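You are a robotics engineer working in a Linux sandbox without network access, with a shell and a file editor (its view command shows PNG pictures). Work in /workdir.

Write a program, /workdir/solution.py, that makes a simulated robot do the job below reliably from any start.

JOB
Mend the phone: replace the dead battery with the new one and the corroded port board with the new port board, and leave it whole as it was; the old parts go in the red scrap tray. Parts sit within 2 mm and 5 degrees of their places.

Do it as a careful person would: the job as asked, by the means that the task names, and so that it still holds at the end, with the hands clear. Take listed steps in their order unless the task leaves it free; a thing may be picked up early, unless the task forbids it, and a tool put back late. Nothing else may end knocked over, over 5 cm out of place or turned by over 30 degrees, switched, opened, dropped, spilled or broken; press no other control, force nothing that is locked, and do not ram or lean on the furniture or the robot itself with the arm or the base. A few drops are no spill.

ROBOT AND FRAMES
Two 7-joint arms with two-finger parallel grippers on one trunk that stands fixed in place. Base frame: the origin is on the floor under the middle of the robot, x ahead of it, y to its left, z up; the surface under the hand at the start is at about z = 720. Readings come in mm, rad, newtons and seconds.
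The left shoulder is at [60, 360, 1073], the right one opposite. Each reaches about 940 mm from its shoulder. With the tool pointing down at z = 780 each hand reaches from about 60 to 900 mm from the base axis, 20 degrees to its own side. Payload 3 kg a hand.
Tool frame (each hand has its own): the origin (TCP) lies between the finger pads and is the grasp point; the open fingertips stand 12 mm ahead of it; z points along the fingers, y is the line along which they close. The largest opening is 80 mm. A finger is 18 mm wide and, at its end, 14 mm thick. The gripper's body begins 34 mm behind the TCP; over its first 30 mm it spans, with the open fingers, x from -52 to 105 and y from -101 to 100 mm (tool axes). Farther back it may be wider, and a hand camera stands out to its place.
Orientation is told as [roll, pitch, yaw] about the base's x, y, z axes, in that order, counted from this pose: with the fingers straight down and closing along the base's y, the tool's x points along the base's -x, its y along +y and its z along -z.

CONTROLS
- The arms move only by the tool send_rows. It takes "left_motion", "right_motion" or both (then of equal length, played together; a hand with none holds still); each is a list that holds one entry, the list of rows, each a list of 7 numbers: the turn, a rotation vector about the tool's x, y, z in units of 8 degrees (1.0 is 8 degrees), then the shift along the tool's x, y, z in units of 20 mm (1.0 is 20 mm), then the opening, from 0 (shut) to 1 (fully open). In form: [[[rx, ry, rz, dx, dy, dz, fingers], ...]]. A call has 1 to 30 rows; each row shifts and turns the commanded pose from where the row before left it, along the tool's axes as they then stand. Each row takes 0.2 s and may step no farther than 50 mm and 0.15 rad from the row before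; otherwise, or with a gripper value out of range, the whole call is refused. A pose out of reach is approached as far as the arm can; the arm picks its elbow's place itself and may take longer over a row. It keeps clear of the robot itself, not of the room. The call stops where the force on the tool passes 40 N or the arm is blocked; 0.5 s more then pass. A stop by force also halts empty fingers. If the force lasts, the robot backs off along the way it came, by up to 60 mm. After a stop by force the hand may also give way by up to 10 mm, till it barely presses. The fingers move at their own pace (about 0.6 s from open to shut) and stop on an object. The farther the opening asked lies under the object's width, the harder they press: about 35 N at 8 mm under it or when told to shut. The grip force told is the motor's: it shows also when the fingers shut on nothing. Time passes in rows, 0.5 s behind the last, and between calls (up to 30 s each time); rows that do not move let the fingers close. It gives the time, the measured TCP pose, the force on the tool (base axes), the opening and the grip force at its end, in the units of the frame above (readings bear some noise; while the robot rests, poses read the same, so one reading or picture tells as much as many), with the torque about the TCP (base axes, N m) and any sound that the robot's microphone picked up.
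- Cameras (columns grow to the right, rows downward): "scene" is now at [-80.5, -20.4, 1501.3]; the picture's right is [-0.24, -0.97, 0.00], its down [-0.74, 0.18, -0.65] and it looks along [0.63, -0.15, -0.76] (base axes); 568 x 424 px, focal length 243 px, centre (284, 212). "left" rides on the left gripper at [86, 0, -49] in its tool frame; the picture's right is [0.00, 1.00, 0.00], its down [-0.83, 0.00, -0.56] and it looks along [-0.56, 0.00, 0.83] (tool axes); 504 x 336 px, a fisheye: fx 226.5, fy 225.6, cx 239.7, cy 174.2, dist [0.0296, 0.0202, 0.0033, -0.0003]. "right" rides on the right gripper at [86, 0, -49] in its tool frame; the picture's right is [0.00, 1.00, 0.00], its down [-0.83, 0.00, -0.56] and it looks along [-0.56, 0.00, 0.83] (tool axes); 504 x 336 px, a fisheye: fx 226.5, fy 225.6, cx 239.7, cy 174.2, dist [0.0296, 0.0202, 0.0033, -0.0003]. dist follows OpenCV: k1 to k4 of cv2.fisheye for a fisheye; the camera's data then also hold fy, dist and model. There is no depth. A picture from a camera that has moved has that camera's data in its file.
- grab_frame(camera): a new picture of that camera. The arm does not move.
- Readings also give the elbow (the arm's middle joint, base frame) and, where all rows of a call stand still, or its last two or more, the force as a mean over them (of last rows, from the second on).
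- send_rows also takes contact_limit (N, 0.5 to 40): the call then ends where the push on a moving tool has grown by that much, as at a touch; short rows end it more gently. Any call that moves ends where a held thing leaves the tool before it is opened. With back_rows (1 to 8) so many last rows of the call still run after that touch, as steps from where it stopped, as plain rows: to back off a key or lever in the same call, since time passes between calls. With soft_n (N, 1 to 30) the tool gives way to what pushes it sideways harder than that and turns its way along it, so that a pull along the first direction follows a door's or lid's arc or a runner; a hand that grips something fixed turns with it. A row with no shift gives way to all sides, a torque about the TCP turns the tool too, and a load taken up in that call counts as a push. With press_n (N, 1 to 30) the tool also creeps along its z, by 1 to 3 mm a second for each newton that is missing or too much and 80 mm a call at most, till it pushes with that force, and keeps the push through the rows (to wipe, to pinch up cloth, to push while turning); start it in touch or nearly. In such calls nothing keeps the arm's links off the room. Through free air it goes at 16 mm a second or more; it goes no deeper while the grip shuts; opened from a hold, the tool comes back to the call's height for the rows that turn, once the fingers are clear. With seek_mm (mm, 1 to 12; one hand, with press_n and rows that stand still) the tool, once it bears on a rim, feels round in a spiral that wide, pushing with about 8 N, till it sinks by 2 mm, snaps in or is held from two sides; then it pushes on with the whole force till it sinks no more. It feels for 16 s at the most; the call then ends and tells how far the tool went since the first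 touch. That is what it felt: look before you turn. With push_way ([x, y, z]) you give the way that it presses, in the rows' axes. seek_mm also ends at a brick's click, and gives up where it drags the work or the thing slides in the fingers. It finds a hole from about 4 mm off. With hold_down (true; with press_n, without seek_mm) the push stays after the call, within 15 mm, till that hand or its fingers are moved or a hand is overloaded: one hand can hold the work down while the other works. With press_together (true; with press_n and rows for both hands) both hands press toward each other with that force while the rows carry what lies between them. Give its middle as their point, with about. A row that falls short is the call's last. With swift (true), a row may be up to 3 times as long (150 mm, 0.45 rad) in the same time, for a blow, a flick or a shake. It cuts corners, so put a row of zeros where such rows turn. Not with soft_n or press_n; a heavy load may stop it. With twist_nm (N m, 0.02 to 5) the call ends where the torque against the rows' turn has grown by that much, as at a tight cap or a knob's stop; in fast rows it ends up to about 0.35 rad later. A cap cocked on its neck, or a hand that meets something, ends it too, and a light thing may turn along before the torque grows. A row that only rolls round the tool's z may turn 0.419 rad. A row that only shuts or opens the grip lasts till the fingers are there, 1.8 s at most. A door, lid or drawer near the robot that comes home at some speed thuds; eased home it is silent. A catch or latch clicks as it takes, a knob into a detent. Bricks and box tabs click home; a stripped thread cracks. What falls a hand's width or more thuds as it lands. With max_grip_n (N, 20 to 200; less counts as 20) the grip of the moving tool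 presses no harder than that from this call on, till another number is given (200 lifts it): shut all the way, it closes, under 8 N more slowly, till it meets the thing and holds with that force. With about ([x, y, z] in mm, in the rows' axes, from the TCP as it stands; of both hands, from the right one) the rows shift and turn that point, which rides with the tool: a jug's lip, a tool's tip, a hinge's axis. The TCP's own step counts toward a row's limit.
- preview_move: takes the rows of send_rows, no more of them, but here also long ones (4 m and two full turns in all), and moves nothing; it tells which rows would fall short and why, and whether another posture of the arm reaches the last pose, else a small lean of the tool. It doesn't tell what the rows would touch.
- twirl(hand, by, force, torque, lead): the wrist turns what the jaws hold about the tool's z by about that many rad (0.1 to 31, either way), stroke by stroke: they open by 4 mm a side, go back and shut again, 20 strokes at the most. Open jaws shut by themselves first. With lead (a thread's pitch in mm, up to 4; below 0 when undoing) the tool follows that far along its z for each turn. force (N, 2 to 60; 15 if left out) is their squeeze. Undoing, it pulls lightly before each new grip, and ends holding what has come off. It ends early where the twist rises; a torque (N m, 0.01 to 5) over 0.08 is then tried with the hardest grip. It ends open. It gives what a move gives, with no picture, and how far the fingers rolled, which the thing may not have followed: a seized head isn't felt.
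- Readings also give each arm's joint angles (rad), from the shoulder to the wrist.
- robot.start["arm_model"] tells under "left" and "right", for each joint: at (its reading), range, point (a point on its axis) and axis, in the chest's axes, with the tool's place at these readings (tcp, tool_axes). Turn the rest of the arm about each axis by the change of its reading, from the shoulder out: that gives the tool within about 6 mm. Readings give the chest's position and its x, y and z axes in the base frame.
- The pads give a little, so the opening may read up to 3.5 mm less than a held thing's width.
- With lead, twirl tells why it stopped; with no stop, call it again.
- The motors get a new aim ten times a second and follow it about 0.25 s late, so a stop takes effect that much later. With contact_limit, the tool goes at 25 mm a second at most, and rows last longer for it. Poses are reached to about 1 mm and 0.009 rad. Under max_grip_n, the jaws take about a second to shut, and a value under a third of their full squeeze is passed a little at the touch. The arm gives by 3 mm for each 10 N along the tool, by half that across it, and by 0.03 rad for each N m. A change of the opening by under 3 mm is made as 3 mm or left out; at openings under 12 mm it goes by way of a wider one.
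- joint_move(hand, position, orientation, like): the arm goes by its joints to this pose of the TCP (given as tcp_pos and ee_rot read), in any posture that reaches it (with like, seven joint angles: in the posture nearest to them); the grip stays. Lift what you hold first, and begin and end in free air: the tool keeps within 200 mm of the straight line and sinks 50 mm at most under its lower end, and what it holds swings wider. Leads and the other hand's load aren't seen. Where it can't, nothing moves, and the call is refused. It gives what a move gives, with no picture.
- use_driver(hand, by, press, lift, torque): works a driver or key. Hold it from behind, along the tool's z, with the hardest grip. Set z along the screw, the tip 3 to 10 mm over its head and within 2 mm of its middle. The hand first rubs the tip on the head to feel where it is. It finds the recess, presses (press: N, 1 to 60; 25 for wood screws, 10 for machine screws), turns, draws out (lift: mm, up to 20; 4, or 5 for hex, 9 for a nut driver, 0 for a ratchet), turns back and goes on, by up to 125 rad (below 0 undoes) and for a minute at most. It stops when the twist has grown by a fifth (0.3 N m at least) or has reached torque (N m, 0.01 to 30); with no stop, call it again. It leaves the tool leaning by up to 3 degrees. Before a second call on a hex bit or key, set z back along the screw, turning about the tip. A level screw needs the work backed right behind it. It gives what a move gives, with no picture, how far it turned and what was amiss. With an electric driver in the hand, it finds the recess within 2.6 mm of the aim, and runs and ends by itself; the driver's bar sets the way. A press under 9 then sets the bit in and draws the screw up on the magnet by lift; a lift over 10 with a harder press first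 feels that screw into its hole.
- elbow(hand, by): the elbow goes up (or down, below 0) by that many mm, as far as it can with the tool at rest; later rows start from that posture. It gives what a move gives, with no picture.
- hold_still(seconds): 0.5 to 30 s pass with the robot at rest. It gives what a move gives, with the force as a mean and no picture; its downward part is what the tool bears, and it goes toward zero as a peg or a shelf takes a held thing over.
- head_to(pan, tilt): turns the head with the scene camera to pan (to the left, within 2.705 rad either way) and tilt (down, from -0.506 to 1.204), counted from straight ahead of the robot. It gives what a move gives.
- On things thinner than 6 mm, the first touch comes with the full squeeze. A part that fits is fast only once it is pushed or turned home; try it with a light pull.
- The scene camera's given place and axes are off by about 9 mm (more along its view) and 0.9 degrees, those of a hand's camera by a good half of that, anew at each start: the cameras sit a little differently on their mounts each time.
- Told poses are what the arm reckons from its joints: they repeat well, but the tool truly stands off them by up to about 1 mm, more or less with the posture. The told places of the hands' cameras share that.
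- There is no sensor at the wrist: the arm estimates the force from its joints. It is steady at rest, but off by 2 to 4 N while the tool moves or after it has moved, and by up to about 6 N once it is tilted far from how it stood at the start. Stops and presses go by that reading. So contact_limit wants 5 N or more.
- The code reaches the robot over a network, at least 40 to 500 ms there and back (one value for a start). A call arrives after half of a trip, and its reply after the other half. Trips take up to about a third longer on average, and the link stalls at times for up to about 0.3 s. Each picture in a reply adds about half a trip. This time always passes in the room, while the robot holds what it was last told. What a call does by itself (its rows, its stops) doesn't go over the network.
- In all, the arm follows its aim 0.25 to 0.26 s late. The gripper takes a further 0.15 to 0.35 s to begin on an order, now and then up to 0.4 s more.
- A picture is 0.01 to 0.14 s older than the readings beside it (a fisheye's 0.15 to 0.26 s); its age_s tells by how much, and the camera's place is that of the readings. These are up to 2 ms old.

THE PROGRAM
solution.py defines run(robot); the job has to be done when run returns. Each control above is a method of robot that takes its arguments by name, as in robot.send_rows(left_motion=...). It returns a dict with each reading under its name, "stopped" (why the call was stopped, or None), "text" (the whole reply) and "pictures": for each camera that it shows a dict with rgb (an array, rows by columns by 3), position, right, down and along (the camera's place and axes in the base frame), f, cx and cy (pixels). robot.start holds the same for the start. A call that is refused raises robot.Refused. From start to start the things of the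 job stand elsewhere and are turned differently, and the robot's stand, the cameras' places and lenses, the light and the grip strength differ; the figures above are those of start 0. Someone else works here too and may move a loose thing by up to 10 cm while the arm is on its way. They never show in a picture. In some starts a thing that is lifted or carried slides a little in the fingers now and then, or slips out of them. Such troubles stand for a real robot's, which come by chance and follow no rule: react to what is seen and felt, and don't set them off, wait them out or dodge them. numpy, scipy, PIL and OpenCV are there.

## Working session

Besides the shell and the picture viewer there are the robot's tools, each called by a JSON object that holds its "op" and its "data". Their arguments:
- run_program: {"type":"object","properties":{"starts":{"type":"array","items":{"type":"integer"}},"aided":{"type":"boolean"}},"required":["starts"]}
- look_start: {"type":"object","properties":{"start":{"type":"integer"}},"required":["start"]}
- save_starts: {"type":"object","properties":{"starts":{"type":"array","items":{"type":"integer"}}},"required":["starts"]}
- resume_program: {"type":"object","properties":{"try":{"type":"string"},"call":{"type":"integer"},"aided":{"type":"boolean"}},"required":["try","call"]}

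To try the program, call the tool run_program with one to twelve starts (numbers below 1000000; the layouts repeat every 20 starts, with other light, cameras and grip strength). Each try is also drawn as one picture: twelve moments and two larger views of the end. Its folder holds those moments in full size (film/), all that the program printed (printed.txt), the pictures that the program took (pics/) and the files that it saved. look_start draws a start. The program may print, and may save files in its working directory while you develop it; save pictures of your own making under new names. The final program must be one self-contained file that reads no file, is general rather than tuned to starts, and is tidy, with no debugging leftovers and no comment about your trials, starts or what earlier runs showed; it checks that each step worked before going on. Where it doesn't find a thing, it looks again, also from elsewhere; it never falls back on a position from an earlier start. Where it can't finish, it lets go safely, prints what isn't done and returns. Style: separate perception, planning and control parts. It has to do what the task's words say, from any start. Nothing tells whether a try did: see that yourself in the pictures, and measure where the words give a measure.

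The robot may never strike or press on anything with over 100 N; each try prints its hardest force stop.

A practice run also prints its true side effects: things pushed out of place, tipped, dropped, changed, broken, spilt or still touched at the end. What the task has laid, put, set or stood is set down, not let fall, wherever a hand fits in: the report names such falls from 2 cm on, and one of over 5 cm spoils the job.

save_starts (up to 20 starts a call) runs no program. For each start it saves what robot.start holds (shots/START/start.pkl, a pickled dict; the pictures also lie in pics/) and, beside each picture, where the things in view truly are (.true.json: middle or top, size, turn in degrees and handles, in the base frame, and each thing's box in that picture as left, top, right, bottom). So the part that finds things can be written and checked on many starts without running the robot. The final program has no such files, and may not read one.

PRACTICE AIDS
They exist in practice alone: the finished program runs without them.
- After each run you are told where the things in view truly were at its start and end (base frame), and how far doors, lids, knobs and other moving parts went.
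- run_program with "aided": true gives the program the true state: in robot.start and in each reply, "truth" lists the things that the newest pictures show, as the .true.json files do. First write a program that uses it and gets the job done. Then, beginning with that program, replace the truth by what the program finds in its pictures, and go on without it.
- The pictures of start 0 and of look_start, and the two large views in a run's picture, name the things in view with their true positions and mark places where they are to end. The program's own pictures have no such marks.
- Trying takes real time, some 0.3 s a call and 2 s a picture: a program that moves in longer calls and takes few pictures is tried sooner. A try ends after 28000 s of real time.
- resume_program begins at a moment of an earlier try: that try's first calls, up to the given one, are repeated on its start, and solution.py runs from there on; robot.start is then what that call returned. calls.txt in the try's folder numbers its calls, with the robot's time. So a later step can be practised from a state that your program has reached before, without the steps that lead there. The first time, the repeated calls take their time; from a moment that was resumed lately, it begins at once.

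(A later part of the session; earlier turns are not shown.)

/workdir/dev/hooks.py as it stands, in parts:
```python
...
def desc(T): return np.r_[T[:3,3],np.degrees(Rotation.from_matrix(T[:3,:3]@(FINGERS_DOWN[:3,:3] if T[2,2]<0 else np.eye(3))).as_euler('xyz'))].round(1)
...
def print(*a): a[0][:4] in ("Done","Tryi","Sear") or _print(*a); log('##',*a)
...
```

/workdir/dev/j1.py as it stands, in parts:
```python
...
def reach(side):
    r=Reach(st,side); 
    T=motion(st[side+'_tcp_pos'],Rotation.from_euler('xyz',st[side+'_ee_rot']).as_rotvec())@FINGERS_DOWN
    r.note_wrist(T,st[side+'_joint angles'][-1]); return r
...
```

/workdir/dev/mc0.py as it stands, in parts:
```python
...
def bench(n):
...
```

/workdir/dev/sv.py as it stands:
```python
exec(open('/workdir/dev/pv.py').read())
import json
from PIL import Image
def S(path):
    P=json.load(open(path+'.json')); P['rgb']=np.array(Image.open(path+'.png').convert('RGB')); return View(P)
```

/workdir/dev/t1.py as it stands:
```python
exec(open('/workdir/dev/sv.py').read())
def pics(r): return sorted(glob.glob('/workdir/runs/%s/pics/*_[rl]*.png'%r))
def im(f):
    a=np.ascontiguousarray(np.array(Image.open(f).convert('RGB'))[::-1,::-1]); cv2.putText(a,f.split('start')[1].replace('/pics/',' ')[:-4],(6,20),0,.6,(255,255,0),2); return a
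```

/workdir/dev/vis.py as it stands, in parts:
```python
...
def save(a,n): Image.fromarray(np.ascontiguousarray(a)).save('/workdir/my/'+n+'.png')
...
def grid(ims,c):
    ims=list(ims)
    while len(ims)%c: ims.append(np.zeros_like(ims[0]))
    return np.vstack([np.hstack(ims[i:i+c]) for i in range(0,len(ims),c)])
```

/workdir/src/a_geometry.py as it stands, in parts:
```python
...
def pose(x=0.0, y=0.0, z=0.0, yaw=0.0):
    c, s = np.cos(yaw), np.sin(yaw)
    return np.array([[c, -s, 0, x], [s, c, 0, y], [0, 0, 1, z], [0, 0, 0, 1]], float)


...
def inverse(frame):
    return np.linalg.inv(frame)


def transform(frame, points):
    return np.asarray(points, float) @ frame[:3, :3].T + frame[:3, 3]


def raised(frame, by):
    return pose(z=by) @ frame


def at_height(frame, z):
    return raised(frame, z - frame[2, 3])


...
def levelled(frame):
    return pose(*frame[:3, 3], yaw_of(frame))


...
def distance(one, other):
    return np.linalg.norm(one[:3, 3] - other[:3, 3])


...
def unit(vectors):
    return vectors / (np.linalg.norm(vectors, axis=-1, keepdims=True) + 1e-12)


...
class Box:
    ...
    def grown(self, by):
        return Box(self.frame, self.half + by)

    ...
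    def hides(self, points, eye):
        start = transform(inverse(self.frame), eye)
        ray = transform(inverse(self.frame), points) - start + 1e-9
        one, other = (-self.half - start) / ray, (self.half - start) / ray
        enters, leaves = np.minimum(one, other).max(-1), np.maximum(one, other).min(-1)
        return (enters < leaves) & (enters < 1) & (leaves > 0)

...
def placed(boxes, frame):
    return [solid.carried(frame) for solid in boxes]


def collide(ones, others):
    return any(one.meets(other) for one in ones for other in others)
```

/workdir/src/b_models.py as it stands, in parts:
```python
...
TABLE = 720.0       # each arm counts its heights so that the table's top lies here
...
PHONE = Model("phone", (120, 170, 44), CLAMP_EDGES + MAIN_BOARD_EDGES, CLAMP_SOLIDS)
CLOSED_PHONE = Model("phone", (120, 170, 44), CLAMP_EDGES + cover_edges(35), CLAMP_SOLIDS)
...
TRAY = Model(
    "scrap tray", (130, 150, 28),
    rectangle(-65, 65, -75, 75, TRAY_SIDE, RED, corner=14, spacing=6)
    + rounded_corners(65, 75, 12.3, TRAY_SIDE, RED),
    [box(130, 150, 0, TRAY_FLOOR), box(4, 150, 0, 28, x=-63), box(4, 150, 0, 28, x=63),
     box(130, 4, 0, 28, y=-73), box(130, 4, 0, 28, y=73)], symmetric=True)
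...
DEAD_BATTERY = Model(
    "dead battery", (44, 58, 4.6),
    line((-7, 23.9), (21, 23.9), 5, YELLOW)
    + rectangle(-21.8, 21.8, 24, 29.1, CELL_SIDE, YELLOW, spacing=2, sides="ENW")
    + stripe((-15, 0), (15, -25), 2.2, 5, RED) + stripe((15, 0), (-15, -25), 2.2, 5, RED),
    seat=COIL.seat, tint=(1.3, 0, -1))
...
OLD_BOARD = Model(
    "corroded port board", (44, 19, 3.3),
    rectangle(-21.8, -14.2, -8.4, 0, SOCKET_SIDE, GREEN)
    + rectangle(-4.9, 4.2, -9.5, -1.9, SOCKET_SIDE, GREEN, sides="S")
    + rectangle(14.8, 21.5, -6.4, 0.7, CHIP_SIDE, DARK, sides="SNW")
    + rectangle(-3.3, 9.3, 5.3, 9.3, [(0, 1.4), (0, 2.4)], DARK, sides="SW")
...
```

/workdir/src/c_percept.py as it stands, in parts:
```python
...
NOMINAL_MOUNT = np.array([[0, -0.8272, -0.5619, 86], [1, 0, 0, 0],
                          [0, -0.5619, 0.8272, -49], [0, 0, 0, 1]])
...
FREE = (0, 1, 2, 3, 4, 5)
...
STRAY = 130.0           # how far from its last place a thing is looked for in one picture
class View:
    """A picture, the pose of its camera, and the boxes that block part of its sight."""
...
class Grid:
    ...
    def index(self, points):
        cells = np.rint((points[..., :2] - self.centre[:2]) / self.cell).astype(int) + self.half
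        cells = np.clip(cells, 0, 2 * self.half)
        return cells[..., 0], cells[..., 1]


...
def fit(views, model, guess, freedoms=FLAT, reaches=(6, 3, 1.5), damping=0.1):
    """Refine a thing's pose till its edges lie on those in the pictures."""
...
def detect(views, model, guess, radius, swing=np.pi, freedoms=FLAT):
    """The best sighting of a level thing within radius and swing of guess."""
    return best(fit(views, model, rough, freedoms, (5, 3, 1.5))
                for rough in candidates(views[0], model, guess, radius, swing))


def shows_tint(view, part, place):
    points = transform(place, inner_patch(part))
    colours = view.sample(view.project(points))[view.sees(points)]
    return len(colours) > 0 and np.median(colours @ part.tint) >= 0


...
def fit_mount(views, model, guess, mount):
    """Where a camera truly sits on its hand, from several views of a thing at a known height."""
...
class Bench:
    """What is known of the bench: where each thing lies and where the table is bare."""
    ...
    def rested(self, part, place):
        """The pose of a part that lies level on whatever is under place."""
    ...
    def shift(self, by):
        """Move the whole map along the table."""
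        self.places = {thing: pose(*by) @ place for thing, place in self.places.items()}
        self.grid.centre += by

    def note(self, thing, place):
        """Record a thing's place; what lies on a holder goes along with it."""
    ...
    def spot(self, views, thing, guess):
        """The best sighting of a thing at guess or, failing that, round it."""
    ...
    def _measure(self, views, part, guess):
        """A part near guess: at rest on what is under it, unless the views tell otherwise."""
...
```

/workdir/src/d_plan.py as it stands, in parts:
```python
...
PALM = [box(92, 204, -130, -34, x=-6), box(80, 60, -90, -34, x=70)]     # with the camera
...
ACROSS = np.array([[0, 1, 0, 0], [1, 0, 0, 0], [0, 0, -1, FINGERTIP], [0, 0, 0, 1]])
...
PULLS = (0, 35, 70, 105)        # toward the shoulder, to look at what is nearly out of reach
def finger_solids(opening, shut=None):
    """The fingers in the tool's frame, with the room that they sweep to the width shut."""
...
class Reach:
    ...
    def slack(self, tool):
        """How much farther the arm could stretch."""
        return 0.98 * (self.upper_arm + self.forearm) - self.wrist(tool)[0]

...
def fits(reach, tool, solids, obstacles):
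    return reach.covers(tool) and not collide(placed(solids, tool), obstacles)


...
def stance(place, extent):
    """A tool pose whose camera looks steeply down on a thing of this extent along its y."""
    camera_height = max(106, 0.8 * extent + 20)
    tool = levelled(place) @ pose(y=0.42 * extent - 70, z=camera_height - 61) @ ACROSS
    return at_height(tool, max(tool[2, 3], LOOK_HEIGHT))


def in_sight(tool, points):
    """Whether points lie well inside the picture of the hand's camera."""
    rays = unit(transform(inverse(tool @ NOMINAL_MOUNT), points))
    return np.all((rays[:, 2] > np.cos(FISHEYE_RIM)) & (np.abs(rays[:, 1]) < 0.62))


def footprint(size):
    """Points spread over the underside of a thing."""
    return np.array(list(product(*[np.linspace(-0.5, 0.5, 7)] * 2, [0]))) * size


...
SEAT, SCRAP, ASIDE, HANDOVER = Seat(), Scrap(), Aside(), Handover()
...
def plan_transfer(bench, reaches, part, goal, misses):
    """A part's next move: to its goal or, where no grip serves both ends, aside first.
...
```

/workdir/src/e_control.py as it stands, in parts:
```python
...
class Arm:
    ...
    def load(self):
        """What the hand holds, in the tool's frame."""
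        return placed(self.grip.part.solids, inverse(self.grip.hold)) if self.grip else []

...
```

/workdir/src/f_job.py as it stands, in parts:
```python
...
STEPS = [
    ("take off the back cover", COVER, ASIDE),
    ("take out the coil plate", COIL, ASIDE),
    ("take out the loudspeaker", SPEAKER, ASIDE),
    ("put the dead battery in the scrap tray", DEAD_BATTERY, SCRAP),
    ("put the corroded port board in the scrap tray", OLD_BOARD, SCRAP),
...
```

```bash
cd /workdir/dev; cat > /tmp/e2.py <<'E'
exec(open('/workdir/dev/t1.py').read())
P='/workdir/runs/042_start610/pics/%03d_right.png'
save(grid([im(P%n) for n in (46,49,146,154,157,161,164,167,183)],3),'a')
E
python3 - < /tmp/e2.py && echo ok; sed -n 138,168p ../runs/042_start610/calls.txt; cat ../runs/042_start610/pics/390_right.json; cat hooks.py
```

```text
ok
138 260.0 s grab_frame
139 263.5 s send_rows
140 264.4 s send_rows
141 264.6 s grab_frame
142 266.6 s send_rows
143 267.5 s send_rows
144 267.7 s grab_frame
145 270.7 s send_rows
146 271.8 s send_rows
147 276.0 s send_rows
148 278.5 s send_rows
149 280.2 s send_rows
150 284.4 s send_rows
151 285.3 s send_rows
152 285.4 s grab_frame
153 287.9 s send_rows
154 289.1 s send_rows
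155 294.2 s send_rows
156 295.5 s send_rows
157 297.6 s send_rows
158 298.5 s send_rows
159 298.7 s grab_frame
160 300.7 s send_rows
161 301.6 s send_rows
162 301.8 s grab_frame
163 305.7 s send_rows
164 306.6 s send_rows
165 306.8 s grab_frame
166 308.8 s send_rows
167 309.7 s send_rows
168 309.9 s grab_frame
{"position": [684.7, -287.4, 883.8], "right": [-0.0039, 1.0, 0.0029], "down": [0.8271, 0.0015, 0.562], "along": [0.562, 0.0045, -0.8271], "f": 226.5, "cx": 239.7, "cy": 174.2, "fy": 225.6, "dist": [0.0296, 0.0202, 0.0033, -0.0003], "model": "fisheye", "age_s": 0.221}

# ---- development hooks
import pickle as _pk, time as _tm, traceback as _tb
np.set_printoptions(suppress=True, linewidth=200, precision=2)
def desc(T): return np.r_[T[:3,3],np.degrees(Rotation.from_matrix(T[:3,:3]@(FINGERS_DOWN[:3,:3] if T[2,2]<0 else np.eye(3))).as_euler('xyz'))].round(1)
LOG=open('log.txt','w'); JL=open('joints.txt','w')
def log(*a): LOG.write(' '.join(map(str,a))+'\n'); LOG.flush()
KEY=('new port board','new battery','back cover','red scrap tray','new parts mat','leaflet','clamped phone','loudspeaker','coil plate','dead battery','corroded port board')
class Spy:
    def __init__(s, r): s.r=r; s.start=r.start; s.Refused=r.Refused; s.n=0; s.pics=0; s.truth={}
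    def __getattr__(s, k):
        f=getattr(s.r,k)
        def call(**kw):
            if s.n>900 or s.pics>260: raise RuntimeError('practice cap')
            d=f(**kw); s.n+=1; s.pics+=k=='grab_frame'
            if k=='grab_frame':
                log(s.n,'pic',kw['camera'])
                if kw['camera']=='scene': _pk.dump(d['pictures']['scene'],open('s%03d.pkl'%s.n,'wb'))
            elif k=='joint_move':
                h=kw['hand']; log('%d t%.0f %s JM'%(s.n,d['t'],h[0]),np.array(d[h+'_tcp_pos']),'off',np.array(d[h+'_tcp_pos'])-kw['position'],np.array(d[h+'_joint angles']),np.round(d[h+'_elbow']),'o%.1f'%d[h+'_opening'],'STOP '+d['stopped'][:200] if d['stopped'] else '')
            elif k=='send_rows':
                h='left' if 'left_motion' in kw else 'right'
                JL.write(' '.join(map(str,[s.n,int(h=='left'),*d[h+'_tcp_pos'],*d[h+'_ee_rot'],*d[h+'_joint angles'],int('out of reach' in d['text'])]))+'\n'); JL.flush()
                log('%d t%.0f %s n%d %s %s o%.1f g%.0f F%s %s %s %s'%(s.n,d['t'],h[0],len(kw[h+'_motion'][0]),np.array(d[h+'_tcp_pos']),np.degrees(d[h+'_ee_rot']).round(1),d[h+'_opening'],d[h+'_gripper_force'],np.array(d[h+'_ft_force']),'CL' if 'contact_limit' in kw else '',d.get('heard',''),'touch' if 'as much as was asked' in (d['stopped'] or '') else ('STOP '+d['stopped'][:200] if d['stopped'] else '')))
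            for t in d.get('truth') or []:
                if t['name'] not in KEY or 'centre' not in t: continue
                v=np.array([*t.get('centre',t.get('top')),t['yaw'],t.get('tilt',0)]); o=s.truth.get(t['name'])
                if o is None or np.abs((v-o+180)%360-180).max()>1.5:
                    s.truth[t['name']]=v
                    if o is not None: log('   truth',t['name'],v)
            return d
        return call
def _wrap(owner,name,after):
    f=getattr(owner,name) if not isinstance(owner,dict) else owner[name]
    def g(*a,**k):
        t=_tm.process_time(); r=f(*a,**k); after(r,_tm.process_time()-t,*a,**k); return r
    if isinstance(owner,dict): owner[name]=g
    else: setattr(owner,name,g)
def _state():
    b=REP[0].bench
    return dict(places={k.name:v for k,v in b.places.items()},centre=b.grid.centre,side=REP[0].arm.side,arms={a.side:(a.mount,a.height_error,a.calibrated) for a in (REP[0].arm,REP[0].idle)})
def _look(v,t,arm,**k):
    _pk.dump(dict(rgb=v.rgb.astype(np.uint8),f=v.focal[0],fy=v.focal[1],cx=v.centre[0],cy=v.centre[1],dist=v.distortion,model='fisheye',tool=v.tool,mount=arm.mount,open=arm.opening,blockers=[(b.frame,b.half) for b in v.blockers],hold=arm.grip and (arm.grip.part.name,arm.grip.hold),truth=dict(SPY[0].truth),state=_state()),open('p%03d.pkl'%SPY[0].n,'wb'))
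def _spot(r,t,b,views,thing,guess):
    log('  SPOT',SPY[0].n,thing.name,'%.2f'%r.score,desc(r.pose),'vs guess',desc(inverse(guess)@r.pose)[[0,1,2,5]],('seat %s'%desc(inverse(b.seat(thing))@r.pose) if thing.seat is not None and apart(b.seat(thing),r.pose)<15 else ''),'%.1fs'%t)
REP,SPY=[],[]
_wrap(Arm,'look',_look); _wrap(Bench,'spot',_spot)
_wrap(Repair,'__init__',lambda r,t,s,robot:REP.append(s))
_note=Bench.note
def _note2(b,thing,place):
    if thing in HOLDERS and (apart(place,b.places[thing])>1.2 or turned(place,b.places[thing])>.01): log('    NOTE',thing.name,desc(inverse(b.places[thing])@place)[[0,1,5]])
    _note(b,thing,place)
Bench.note=_note2
_wrap(Bench,'track',lambda r,t,b,v:len(v)==1 and log('    track',[(h.name[:5],round(float(fit(v,b.looks_of(h),b.places[h]).score),2)) for h in r]))
_wrap(Bench,'__init__',lambda r,t,b,v:log('  BENCH',{k.name:desc(p)[[0,1,5]].tolist() for k,p in b.places.items() if k.seat is None}))
_wrap(Arm,'set_height',lambda r,t,a,h:log('  HEIGHT',a.side,round(a.height_error,2),desc(inverse(NOMINAL_MOUNT)@a.mount)))
_wrap(globals(),'fit_mount',lambda r,t,v,*a:log('  MOUNT',len(v),'%.2f'%r[1].score,desc(r[1].pose),'%.1fs'%t))
_wrap(globals(),'plan_transfer',lambda r,t,b,rs,p,g,m:r and log('  PLAN',p.name,type(r.goal).__name__,desc(r.grip.hold@inverse(ACROSS)),round(r.grip.deeper,1),round(r.grip.opening-r.grip.width),desc(r.spot),'%.1fs'%t))
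_wrap(globals(),'plan_drag',lambda r,t,b,rs,p:log('  DRAG',p.name,desc(r.start),r.shift[:2,3],'%.1fs'%t))
_print=print
def print(*a): a[0][:4] in ("Done","Tryi","Sear") or _print(*a); log('##',*a)
_run=run
def run(robot):
    SPY.append(Spy(robot)); t=_tm.time()
    try: _run(SPY[0])
    except Exception as e: log(_tb.format_exc()[:2500]); print("CRASH",repr(e)[:120])
    finally: log('real',round(_tm.time()-t),'cpu',round(_tm.process_time()))
```

View /workdir/my/a.png

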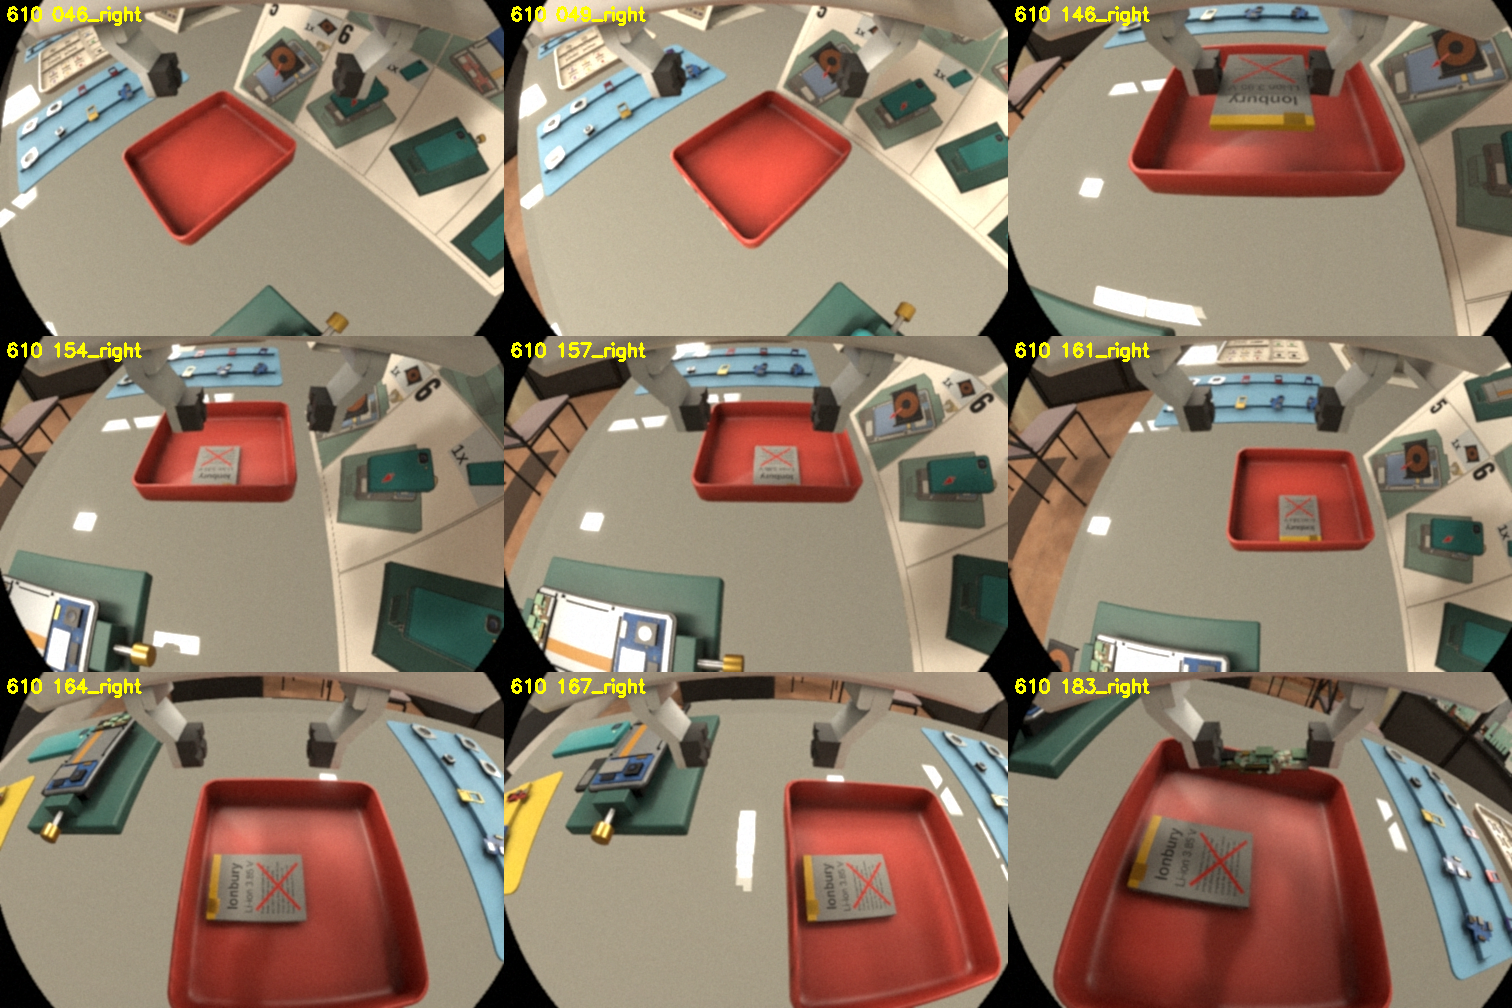

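```bash
cd /workdir/dev; cat > rp.py <<'E'
exec(open('/workdir/dev/t1.py').read())
def R(run,n,mount=NOMINAL_MOUNT,side='right',op=30):
    p='/workdir/runs/%s/pics/%03d_%s'%(run,n,side)
    P=json.load(open(p+'.json')); P['rgb']=np.array(Image.open(p+'.png').convert('RGB'))
    T=View(P).camera@inverse(NOMINAL_MOUNT)
    return View(P,T,mount,placed([s.grown(2.5) for s in finger_solids(op)],T))
def calib(run,ns,scene=7):
    b=Bench(S('/workdir/runs/%s/pics/%03d_scene'%(run,scene)))
    s=detect([R(run,n,op=80) for n in ns[:2]],CLOSED_PHONE,b.places[PHONE],STRAY,freedoms=FREE); ph=levelled(s.pose)
    b.shift((ph-b.places[PHONE])[:2,3]); b.note(PHONE,at_height(ph,TABLE))
    m=raised(NOMINAL_MOUNT,ph[2,3]-TABLE)
    m,s=fit_mount([R(run,n,m,op=80) for n in ns[2:]],CLOSED_PHONE,b.places[PHONE],m); b.note(PHONE,s.pose)
    return b,m
E
cat > /tmp/e3.py <<'E'
exec(open('/workdir/dev/rp.py').read())
run='042_start610'
b,m=calib(run,[13,16,20,24,27,31,35])
T=b.places[TRAY]
for ns in [(46,49),(146,),(154,157),(161,),(164,167),(183,),(191,194),(390,393),(461,464)]:
    vs=[R(run,n,m) for n in ns]; s=detect(vs,TRAY,T,60,.3); print(ns,'tray',desc(s.pose)[[0,1,5]],round(s.score,2))
b.note(TRAY,s.pose)
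g=b.spot(vs,DEAD_BATTERY,raised(s.pose,4)); print(desc(g.pose),g.score, desc(inverse(s.pose)@g.pose))
for ns in [(154,157),(161,),(164,167),(390,393),(397,),(400,403),(406,),(409,412),(416,),(419,422),(425,),(428,),(432,),(435,438),(441,),(444,447),(451,454),(458,),(461,464)]:
    vs=[R(run,n,m) for n in ns]; s=b._measure(vs,DEAD_BATTERY,g.pose); f=fit(vs,DEAD_BATTERY,g.pose); print(ns,desc(s.pose),round(s.score,2),round(f.score,2),[shows_tint(v,DEAD_BATTERY,f.pose) for v in vs],round(distance(vs[0].camera,g.pose)))
E
python3 - < /tmp/e3.py
```

```text
(46, 49) tray [ 853.19 -243.91   -0.13] 0.99
(146,) tray [ 853.22 -244.2    -0.04] 0.97
(154, 157) tray [ 853.09 -244.24   -0.  ] 0.97
(161,) tray [ 853.56 -244.43   -0.21] 0.99
(164, 167) tray [ 852.82 -244.24   -0.16] 1.0
(183,) tray [ 852.7  -243.86   -0.11] 0.94
(191, 194) tray [ 845.12 -243.71   -0.5 ] 1.0
(390, 393) tray [ 845.5  -243.75   -0.53] 0.97
(461, 464) tray [ 845.26 -243.79   -0.46] 1.0
[ 823.91 -243.55  724.      0.      0.     89.61] 0.9015748031496063 [-21.35   0.07   4.     0.     0.    90.06]
(154, 157) [ 827.22 -244.24  724.      0.      0.     90.11] 0.33 0.35 [np.True_, np.True_] 228
(161,) [ 835.19 -247.16  713.99   -5.3     4.93   89.84] 0.66 0.54 [np.True_] 253
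(164, 167) [ 828.8  -244.03  724.      0.      0.     89.95] 0.97 0.97 [np.True_, np.True_] 144
(390, 393) [ 823.79 -243.1   724.      0.      0.     89.88] 0.6 0.6 [np.True_, np.True_] 228
(397,) [ 826.31 -243.5   720.      0.      0.     90.72] 0.61 0.55 [np.True_] 253
(400, 403) [ 823.97 -243.5   724.      0.      0.     90.05] 0.87 0.87 [np.True_, np.True_] 223
(406,) [ 844.57 -237.98  703.97   -1.67   -2.44   92.13] 0.57 0.53 [np.True_] 232
(409, 412) [ 824.06 -243.7   724.      0.      0.     89.83] 0.7 0.7 [np.True_, np.True_] 227
(416,) [ 824.51 -243.45  724.      0.      0.     89.59] 0.69 0.71 [np.True_] 188
(419, 422) [ 823.88 -243.3   724.      0.      0.     89.45] 0.76 0.76 [np.True_, np.True_] 199
(425,) [ 828.38 -241.44  720.      0.      0.     89.48] 0.56 0.61 [np.True_] 221
(428,) [ 856.04 -239.21  693.02   -3.64   -2.84   93.15] 0.52 0.47 [np.True_] 235
(432,) [ 826.79 -240.32  720.      0.      0.     89.82] 0.57 0.61 [np.True_] 223
(435, 438) [ 827.69 -241.3   720.      0.      0.     90.12] 0.38 0.39 [np.True_, np.True_] 228
(441,) [ 849.73 -254.74  698.2     2.28   14.9    83.77] 0 0.32 [np.True_] 325
(444, 447) [ 823.68 -243.18  724.      0.      0.     89.86] 0.9 0.9 [np.True_, np.True_] 210
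(451, 454) [ 824.27 -243.67  724.      0.      0.     89.83] 0.49 0.48 [np.True_, np.True_] 232
(458,) [ 823.89 -243.33  724.      0.      0.     89.57] 0.99 0.99 [np.True_] 225
(461, 464) [ 823.91 -243.55  724.      0.      0.     89.61] 0.9 0.9 [np.True_, np.True_] 141
```

```bash
cd /workdir/dev; cat > /tmp/e4.py <<'E'
exec(open('/workdir/dev/rp.py').read())
run='042_start610'
b,m=calib(run,[13,16,20,24,27,31,35])
vs=[R(run,n,m) for n in (164,167)]; b.note(TRAY,b.spot(vs,TRAY,b.places[TRAY]).pose); b.note(DEAD_BATTERY,b.spot(vs,DEAD_BATTERY,b.places[TRAY]).pose)
print(desc(b.places[TRAY]),desc(b.places[DEAD_BATTERY]))
vs=[R(run,n,m) for n in (191,194)];  b.note(OLD_BOARD,b.spot(vs,OLD_BOARD,b.places[TRAY]).pose)
print(desc(b.places[TRAY]),desc(b.places[DEAD_BATTERY]),desc(b.places[OLD_BOARD]))
last=g=b.places[DEAD_BATTERY]
for ns in [(390,393),(397,),(400,403),(406,),(409,412),(416,),(419,422),(425,),(428,),(432,),(435,438),(441,),(444,447),(451,),(454,),(458,),(461,464)]:
    vs=[R(run,n,m,op=20) for n in ns]; s=b.spot(vs,DEAD_BATTERY,g if len(ns)==2 else last); g=s.pose; print(ns,[desc(v.tool)[[0,1,2,5]].round().tolist() for v in vs],desc(s.pose),round(s.score,2))
E
python3 - < /tmp/e4.py
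```

```text
[ 852.83 -244.26  720.      0.      0.     -0.17] [ 828.8  -244.03  724.      0.      0.     89.95]
[ 852.83 -244.26  720.      0.      0.     -0.17] [ 828.8  -244.03  724.      0.      0.     89.95] [ 847.09 -204.04  724.      0.      0.    178.48]
(390, 393) [[771.0, -287.0, 835.0, -180.0], [771.0, -232.0, 835.0, -180.0]] [ 823.79 -243.11  724.      0.      0.     89.88] 0.6
(397,) [[798.0, -209.0, 887.0, -180.0]] [ 816.42 -226.39  760.34   17.34   19.55    0.75] 0.65
(400, 403) [[720.0, -285.0, 853.0, 91.0], [776.0, -284.0, 852.0, 91.0]] [ 823.97 -243.5   724.      0.      0.     90.05] 0.87
(406,) [[766.0, -287.0, 835.0, 180.0]] [ 844.56 -237.98  703.99   -1.67   -2.48   92.15] 0.57
(409, 412) [[766.0, -231.0, 835.0, 180.0], [783.0, -235.0, 887.0, 120.0]] [ 824.06 -243.7   724.      0.      0.     89.83] 0.7
(416,) [[802.0, -246.0, 818.0, -135.0]] [ 824.2  -243.36  724.      0.      0.     90.39] 0.71
(419, 422) [[763.0, -206.0, 818.0, -135.0], [824.0, -214.0, 888.0, 0.0]] [ 823.88 -243.3   724.      0.      0.     89.46] 0.76
(425,) [[768.0, -251.0, 835.0, -136.0]] [ 812.42 -247.75  753.66  -60.05  -16.86   99.11] 0.6
(428,) [[729.0, -211.0, 835.0, -136.0]] [ 856.03 -239.21  693.02   -3.63   -2.84   93.14] 0.52
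(432,) [[788.0, -283.0, 835.0, -136.0]] [ 826.79 -240.32  720.      0.      0.     89.83] 0.57
(435, 438) [[750.0, -243.0, 835.0, -136.0], [668.0, -209.0, 888.0, -180.0]] [ 834.46 -233.77  722.56   -6.39   17.13   -0.25] 0.51
(441,) [[653.0, -235.0, 888.0, 120.0]] [ 793.33 -215.5   765.29    6.91    8.89   -3.72] 0.52
(444, 447) [[728.0, -266.0, 840.0, 86.0], [784.0, -270.0, 840.0, 86.0]] [ 823.68 -243.18  724.      0.      0.     89.86] 0.9
(451,) [[765.0, -287.0, 835.0, 180.0]] [ 764.72 -260.55  783.14   -1.01   -3.18   91.27] 0.56
(454,) [[765.0, -231.0, 835.0, 180.0]] [ 813.08 -229.62  746.42    3.22   12.81    0.96] 0.58
(458,) [[729.0, -209.0, 888.0, 0.0]] [ 823.89 -243.33  724.      0.      0.     89.58] 0.99
(461, 464) [[817.0, -197.0, 800.0, -90.0], [761.0, -197.0, 800.0, -90.0]] [ 823.91 -243.55  724.      0.      0.     89.61] 0.9
```

```bash
cd /workdir/dev; cat ed.py; head -20 mc1.py; cat > /tmp/e5.py <<'E'
exec(open('/workdir/dev/t1.py').read())
def stances(reach, place, size, obstacles, key):
    solids = [solid.grown(5) for solid in PALM]
    inward, outline = unit(reach.shoulder[:2] - place[:2, 3]), transform(place, footprint(size))
    options = product(PULLS, np.radians([0, 45, -45, 90, -90, 135, -135, 180]))
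    for pull, turn in sorted(options, key=key):
        extent = np.abs([np.sin(turn), np.cos(turn)]) @ size[:2]
        middle = pose(*pull * inward, pull / 2) @ stance(levelled(place) @ pose(yaw=turn), extent)
        pair = [middle @ pose(y=side) for side in (-28, 28)]
        if all(fits(reach, tool, solids, obstacles) and in_sight(tool, outline) for tool in pair):
            return (pull, round(np.degrees(turn))), pair
    return None, []
OLD=lambda o:o[0]+70*abs(o[1]); NEW=lambda o:o[0]**2/35+70*abs(o[1])
E
```

```text
def sub(p,*pairs):
    p='/workdir/'+p; s=open(p).read()
    for a,b in zip(pairs[::2],pairs[1::2]):
        assert s.count(a)==1,(p,a,s.count(a)); s=s.replace(a,b)
    open(p,'w').write(s)
def between(p,a,b,new):
    p='/workdir/'+p; s=open(p).read(); i=s.index(a); j=s.index(b,i) if b else len(s)
    open(p,'w').write(s[:i]+new+s[j:])
from mc0 import *
import collections
rng=np.random.default_rng(int(sys.argv[1])); N=int(sys.argv[2])
for n in range(int(sys.argv[1]),20,2):
    b,rs=bench(n)
    if n==7: rs=rs[::-1]
    for w,p,g in STEPS[:7]:
        pl=plan_transfer(b,rs,p,g,[]); b.note(p,b.rested(p,pl.spot))
    base=dict(b.places); cnt=collections.Counter(); t=time.time(); fails=[]
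    for k in range(N):
        b.places=dict(base); mover=(COVER,COIL,SPEAKER)[k%3]
        for _ in range(500):
            a=rng.uniform(0,6.3); d=rng.uniform(50,100); new=pose(d*np.cos(a),d*np.sin(a))@b.places[mover]@pose(yaw=rng.uniform(-.45,.45))
            others=[x.grown([5,5,0]) for th,p in b.places.items() if th is not mover for x in placed(th.solids,p)]
            if not collide(placed(mover.solids,raised(new,.5)),others) and b.margin(transform(new,footprint(mover.size)))>0: break
        else: continue
        b.note(mover,new); res='ok'
        for w,p,g in STEPS[7:10]:
            for _ in range(4):
                try: pl=plan_transfer(b,rs,p,g,[]) or plan_drag(b,rs,p)
```

```bash
cd /workdir/dev; cat mc0.py; cat > /tmp/e5.py <<'E'
from mc0 import *
def stances(reach, place, size, obstacles, key):
    solids = [solid.grown(5) for solid in PALM]
    inward, outline = unit(reach.shoulder[:2] - place[:2, 3]), transform(place, footprint(size))
    options = product(PULLS, np.radians([0, 45, -45, 90, -90, 135, -135, 180]))
    for pull, turn in sorted(options, key=key):
        extent = np.abs([np.sin(turn), np.cos(turn)]) @ size[:2]
        middle = pose(*pull * inward, pull / 2) @ stance(levelled(place) @ pose(yaw=turn), extent)
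        pair = [middle @ pose(y=side) for side in (-28, 28)]
        if all(fits(reach, tool, solids, obstacles) and in_sight(tool, outline) for tool in pair):
            return (pull, round(np.degrees(turn))), pair
    return None, []
OLD=lambda o:o[0]+70*abs(o[1]); NEW=lambda o:o[0]**2/35+70*abs(o[1])
def rep(n,b,r,p):
    out=[]
    for key in OLD,NEW:
        o,pair=stances(r,b.places[p],p.size,b.solids(),key)
        pts=transform(b.places[p],p.spots)
        hid=[np.any([s.hides(pts,(t@NOMINAL_MOUNT)[:3,3]) for s in placed(TRAY.solids[1:],b.places[TRAY])],axis=0).mean() for t in pair] if p is not TRAY else [0]
        out.append((o,round(float(np.mean(hid)),2),round(distance(pair[0]@NOMINAL_MOUNT,b.places[p])) if pair else None))
    if out[0]!=out[1] or out[1][1]>0 or out[1][0][0]>35: print(n,p.name,out,round(r.slack(b.places[p]@ACROSS)))
for n in range(20):
    b,rs=bench(n)
    tray=b.places[TRAY]@ACROSS
    if rs[1].slack(tray)>rs[0].slack(tray): rs=rs[::-1]
    rep(n,b,rs[0],TRAY)
    for w,p,g in STEPS[:10]:
        pl=plan_transfer(b,rs,p,g,[]); b.note(p,b.rested(p,pl.spot)); rep(n,b,pl.reach,p)
E
time python3 - < /tmp/e5.py
```

```text
from g4 import *
import sys,time
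ALL={m.name:m for m in (PHONE,TRAY,MAT,LEAFLET,COVER,COIL,SPEAKER,DEAD_BATTERY,OLD_BOARD,NEW_BATTERY,NEW_BOARD)}
def bench(n):
    import os
    f='/workdir/dev/cache_b%d.pkl'%n; st=load('/workdir/shots/%d/start.pkl'%n)
    if not os.path.exists(f):
        d=truth(n); b=Bench(View(st['pictures']['scene']))
        PH=at_height(TP(d['back cover']),720); b.shift((PH-b.places[PHONE])[:2,3]); b.note(PHONE,PH)
        b.places[TRAY]=TP(d['red scrap tray']); b.places[NEW_BATTERY]=TP(d['new battery']); b.places[NEW_BOARD]=TP(d['new port board'])
        pickle.dump(({k.name:v for k,v in b.places.items()},b.grid.centre,b.margins),open(f,'wb'))
    p,c,m=pickle.load(open(f,'rb')); b=Bench.__new__(Bench); b.places={ALL[k]:v for k,v in p.items()}; b.grid=Grid(c,420,4); b.margins=m
    class R: start=st
    rs=[Arm(R,'right').reach,Arm(R,'left').reach]
    return b,rs
if __name__=='__main__':
  for n in range(int(sys.argv[1]),20,2):
    try: b,rs=bench(n)
    except Failed as e: print(n,e); continue
    r0=rs[0]; PH=b.places[PHONE]; o='%d %s'%(n,LEAFLET in b.places); t=time.time()
    if n==7: rs=rs[::-1]
    for w,p,g in STEPS[:10]:
        pl=plan_transfer(b,rs,p,g,[])
        if not pl: o+=' FAIL '+p.name; continue
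        r,grip,stage,sp=vars(pl).values()
        if r is rs[1]: rs=rs[::-1]
        b.note(p,b.rested(p,sp)); h=desc(grip.hold@inverse(ACROSS))
        o+=' |%s%s%s%s'%('R' if r is r0 else 'L','' if stage is g else '!',h[[1,2,3,5]].round().astype(int) if abs(h[[1,3,5]]).max()>1 or h[2]>2 else '', desc(inverse(PH)@sp)[[0,1,4,5]].round().astype(int) if stage is not SEAT else '')
    print(' '.join(o.split()),'%.0fs'%(time.time()-t),flush=True)
5 scrap tray [((70, 0), 0.0, 204), ((35, -45), 0.0, 235)] -43
5 corroded port board [((70, 0), 0.0, 153), ((35, 45), 0.0, 126)] -34
10 scrap tray [((70, 0), 0.0, 201), ((35, -45), 0.0, 234)] -23
10 corroded port board [((70, 0), 0.0, 152), ((35, 45), 0.0, 125)] -27
real	0m30.159s
user	0m30.145s
sys	0m0.128s
```

```bash
cd /workdir/dev; python3 - <<'E'
s=open('/tmp/e5.py').read(); s=s[:s.index('for n in range(20)')]
s+='''
rng=np.random.default_rng(1)
for n in range(20):
  for k in range(8):
    b,rs=bench(n)
    tray=b.places[TRAY]@ACROSS
    if rs[1].slack(tray)>rs[0].slack(tray): rs=rs[::-1]
    if k==0: print('--',n,desc(b.places[TRAY])[:2],round(rs[0].slack(tray)))
    if rs[0].slack(tray)>60 and k>1: break
    for _ in range(200):
        a=rng.uniform(0,6.3); d=rng.uniform(0,100); new=pose(d*np.cos(a),d*np.sin(a))@b.places[TRAY]@pose(yaw=rng.uniform(-.3,.3))
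        if not collide(placed(TRAY.solids,raised(new,.5)),b.solids(nor=[TRAY])): break
    b.note(TRAY,new)
    for w,p,g in STEPS[:5]:
        pl=plan_transfer(b,rs,p,g,[])
        if not pl or pl.goal is not g: print(n,'no plan',p.name,round(rs[0].slack(new@ACROSS))); break
        b.note(p,b.rested(p,pl.spot))
        if g is SCRAP:
            try: rep(n,b,pl.reach,p)
            except Exception as e: print(n,p.name,'none',round(rs[0].slack(new@ACROSS)))
'''
open('/tmp/e6.py','w').write(s)
E
time python3 - < /tmp/e6.py 2>&1 | grep -v Warn
```

```text
  return _methods._mean(a, axis=axis, dtype=dtype,
  ret = ret.dtype.type(ret / rcount)
-- 0 [ 805. -143.] 4
0 corroded port board [((70, 0), 0.0, 154), ((35, 45), 0.0, 126)] -28
0 dead battery [((70, 90), 0.0, 172), ((70, 90), 0.0, 172)] -53
0 corroded port board [((105, 0), 0.0, 182), ((105, 0), 0.0, 182)] -66
0 dead battery [((70, 0), 0.0, 164), ((35, 45), 0.0, 130)] 2
0 corroded port board [((70, 0), 0.0, 153), ((35, 45), 0.0, 125)] -15
0 dead battery [((105, 0), 0.0, 186), ((105, 0), 0.0, 186)] -52
-- 1 [ 755. -243.] 74
-- 2 [ 755. -143.] 51
2 corroded port board [((70, 0), 0.0, 154), ((35, 45), 0.0, 126)] -23
2 corroded port board [((70, -90), 0.0, 156), ((70, -90), 0.0, 156)] -28
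-- 3 [ 755. -143.] 51
-- 4 [ 755. -193.] 64
-- 5 [ 855. -143.] -43
5 corroded port board [((105, 0), 0.0, 186), ((0, 90), 0.0, 116)] -36
5 dead battery [((105, 0), 0.0, 191), ((105, 0), 0.0, 191)] -48
5 corroded port board [((70, 0), 0.0, 153), ((35, 45), 0.0, 125)] -28
5 dead battery [(None, nan, None), (None, nan, None)] -90
5 corroded port board [((105, 90), 0.0, 209), ((105, 90), 0.0, 209)] -81
5 corroded port board [((105, 0), 0.0, 188), ((70, 45), 0.0, 149)] -38
-- 6 [ 755. -143.] 51
6 corroded port board [((70, 0), 0.0, 154), ((35, 45), 0.0, 126)] -16
-- 7 [843. 255.] -10
7 corroded port board [((70, 0), 0.0, 177), ((35, -45), 0.0, 139)] -15
7 corroded port board [((70, 0), 0.0, 175), ((35, 45), 0.0, 140)] 15
-- 8 [ 805. -143.] 4
8 dead battery [((70, 0), 0.0, 156), ((70, 0), 0.0, 156)] -28
8 dead battery [((105, -90), 0.02, 186), ((105, -90), 0.02, 186)] -73
8 corroded port board [((70, -90), 0.0, 154), ((70, -90), 0.0, 154)] -28
8 corroded port board [((70, 0), 0.0, 153), ((35, 45), 0.0, 126)] -20
8 dead battery [((70, 0), 0.0, 164), ((35, 45), 0.0, 130)] -19
-- 9 [ 755. -143.] 51
9 corroded port board [((70, 0), 0.0, 152), ((35, 45), 0.0, 125)] -20
9 dead battery [((70, 0), 0.0, 166), ((35, 45), 0.0, 131)] 3
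-- 10 [ 855. -243.] -23
10 corroded port board [((105, 0), 0.0, 186), ((0, 90), 0.0, 116)] -37
10 dead battery [((105, 90), 0.02, 207), ((105, 90), 0.02, 207)] -74
10 corroded port board [((70, 0), 0.0, 172), ((70, 0), 0.0, 172)] -41
10 dead battery [((105, 0), 0.0, 192), ((105, 0), 0.0, 192)] -49
10 dead battery [((70, 0), 0.0, 152), ((0, 90), 0.0, 116)] -25
10 corroded port board [((70, 0), 0.0, 153), ((35, 45), 0.0, 125)] -27
-- 11 [ 755. -193.] 64
-- 12 [ 755. -143.] 51
12 dead battery [((70, 0), 0.0, 166), ((35, 45), 0.0, 131)] -12
-- 13 [ 755. -143.] 51
13 corroded port board [((70, 0), 0.0, 157), ((35, 45), 0.0, 127)] 2
-- 14 [ 805. -143.] 4
14 dead battery [((70, 0), 0.0, 160), ((35, 45), 0.0, 128)] -18
14 corroded port board [((70, 0), 0.0, 154), ((35, 45), 0.0, 126)] -24
14 corroded port board [((105, 0), 0.0, 177), ((105, 0), 0.0, 177)] -71
14 corroded port board [((105, 0), 0.0, 186), ((0, 90), 0.0, 116)] -36
-- 15 [ 755. -143.] 51
-- 16 [ 755. -243.] 74
-- 17 [ 755. -193.] 64
-- 18 [ 755. -143.] 51
18 corroded port board [((70, 0), 0.0, 158), ((35, 45), 0.0, 128)] 3
18 dead battery [((70, 0), 0.0, 165), ((35, 45), 0.0, 130)] 1
-- 19 [ 755. -193.] 64
real	3m0.774s
user	3m0.441s
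sys	0m0.174s
```

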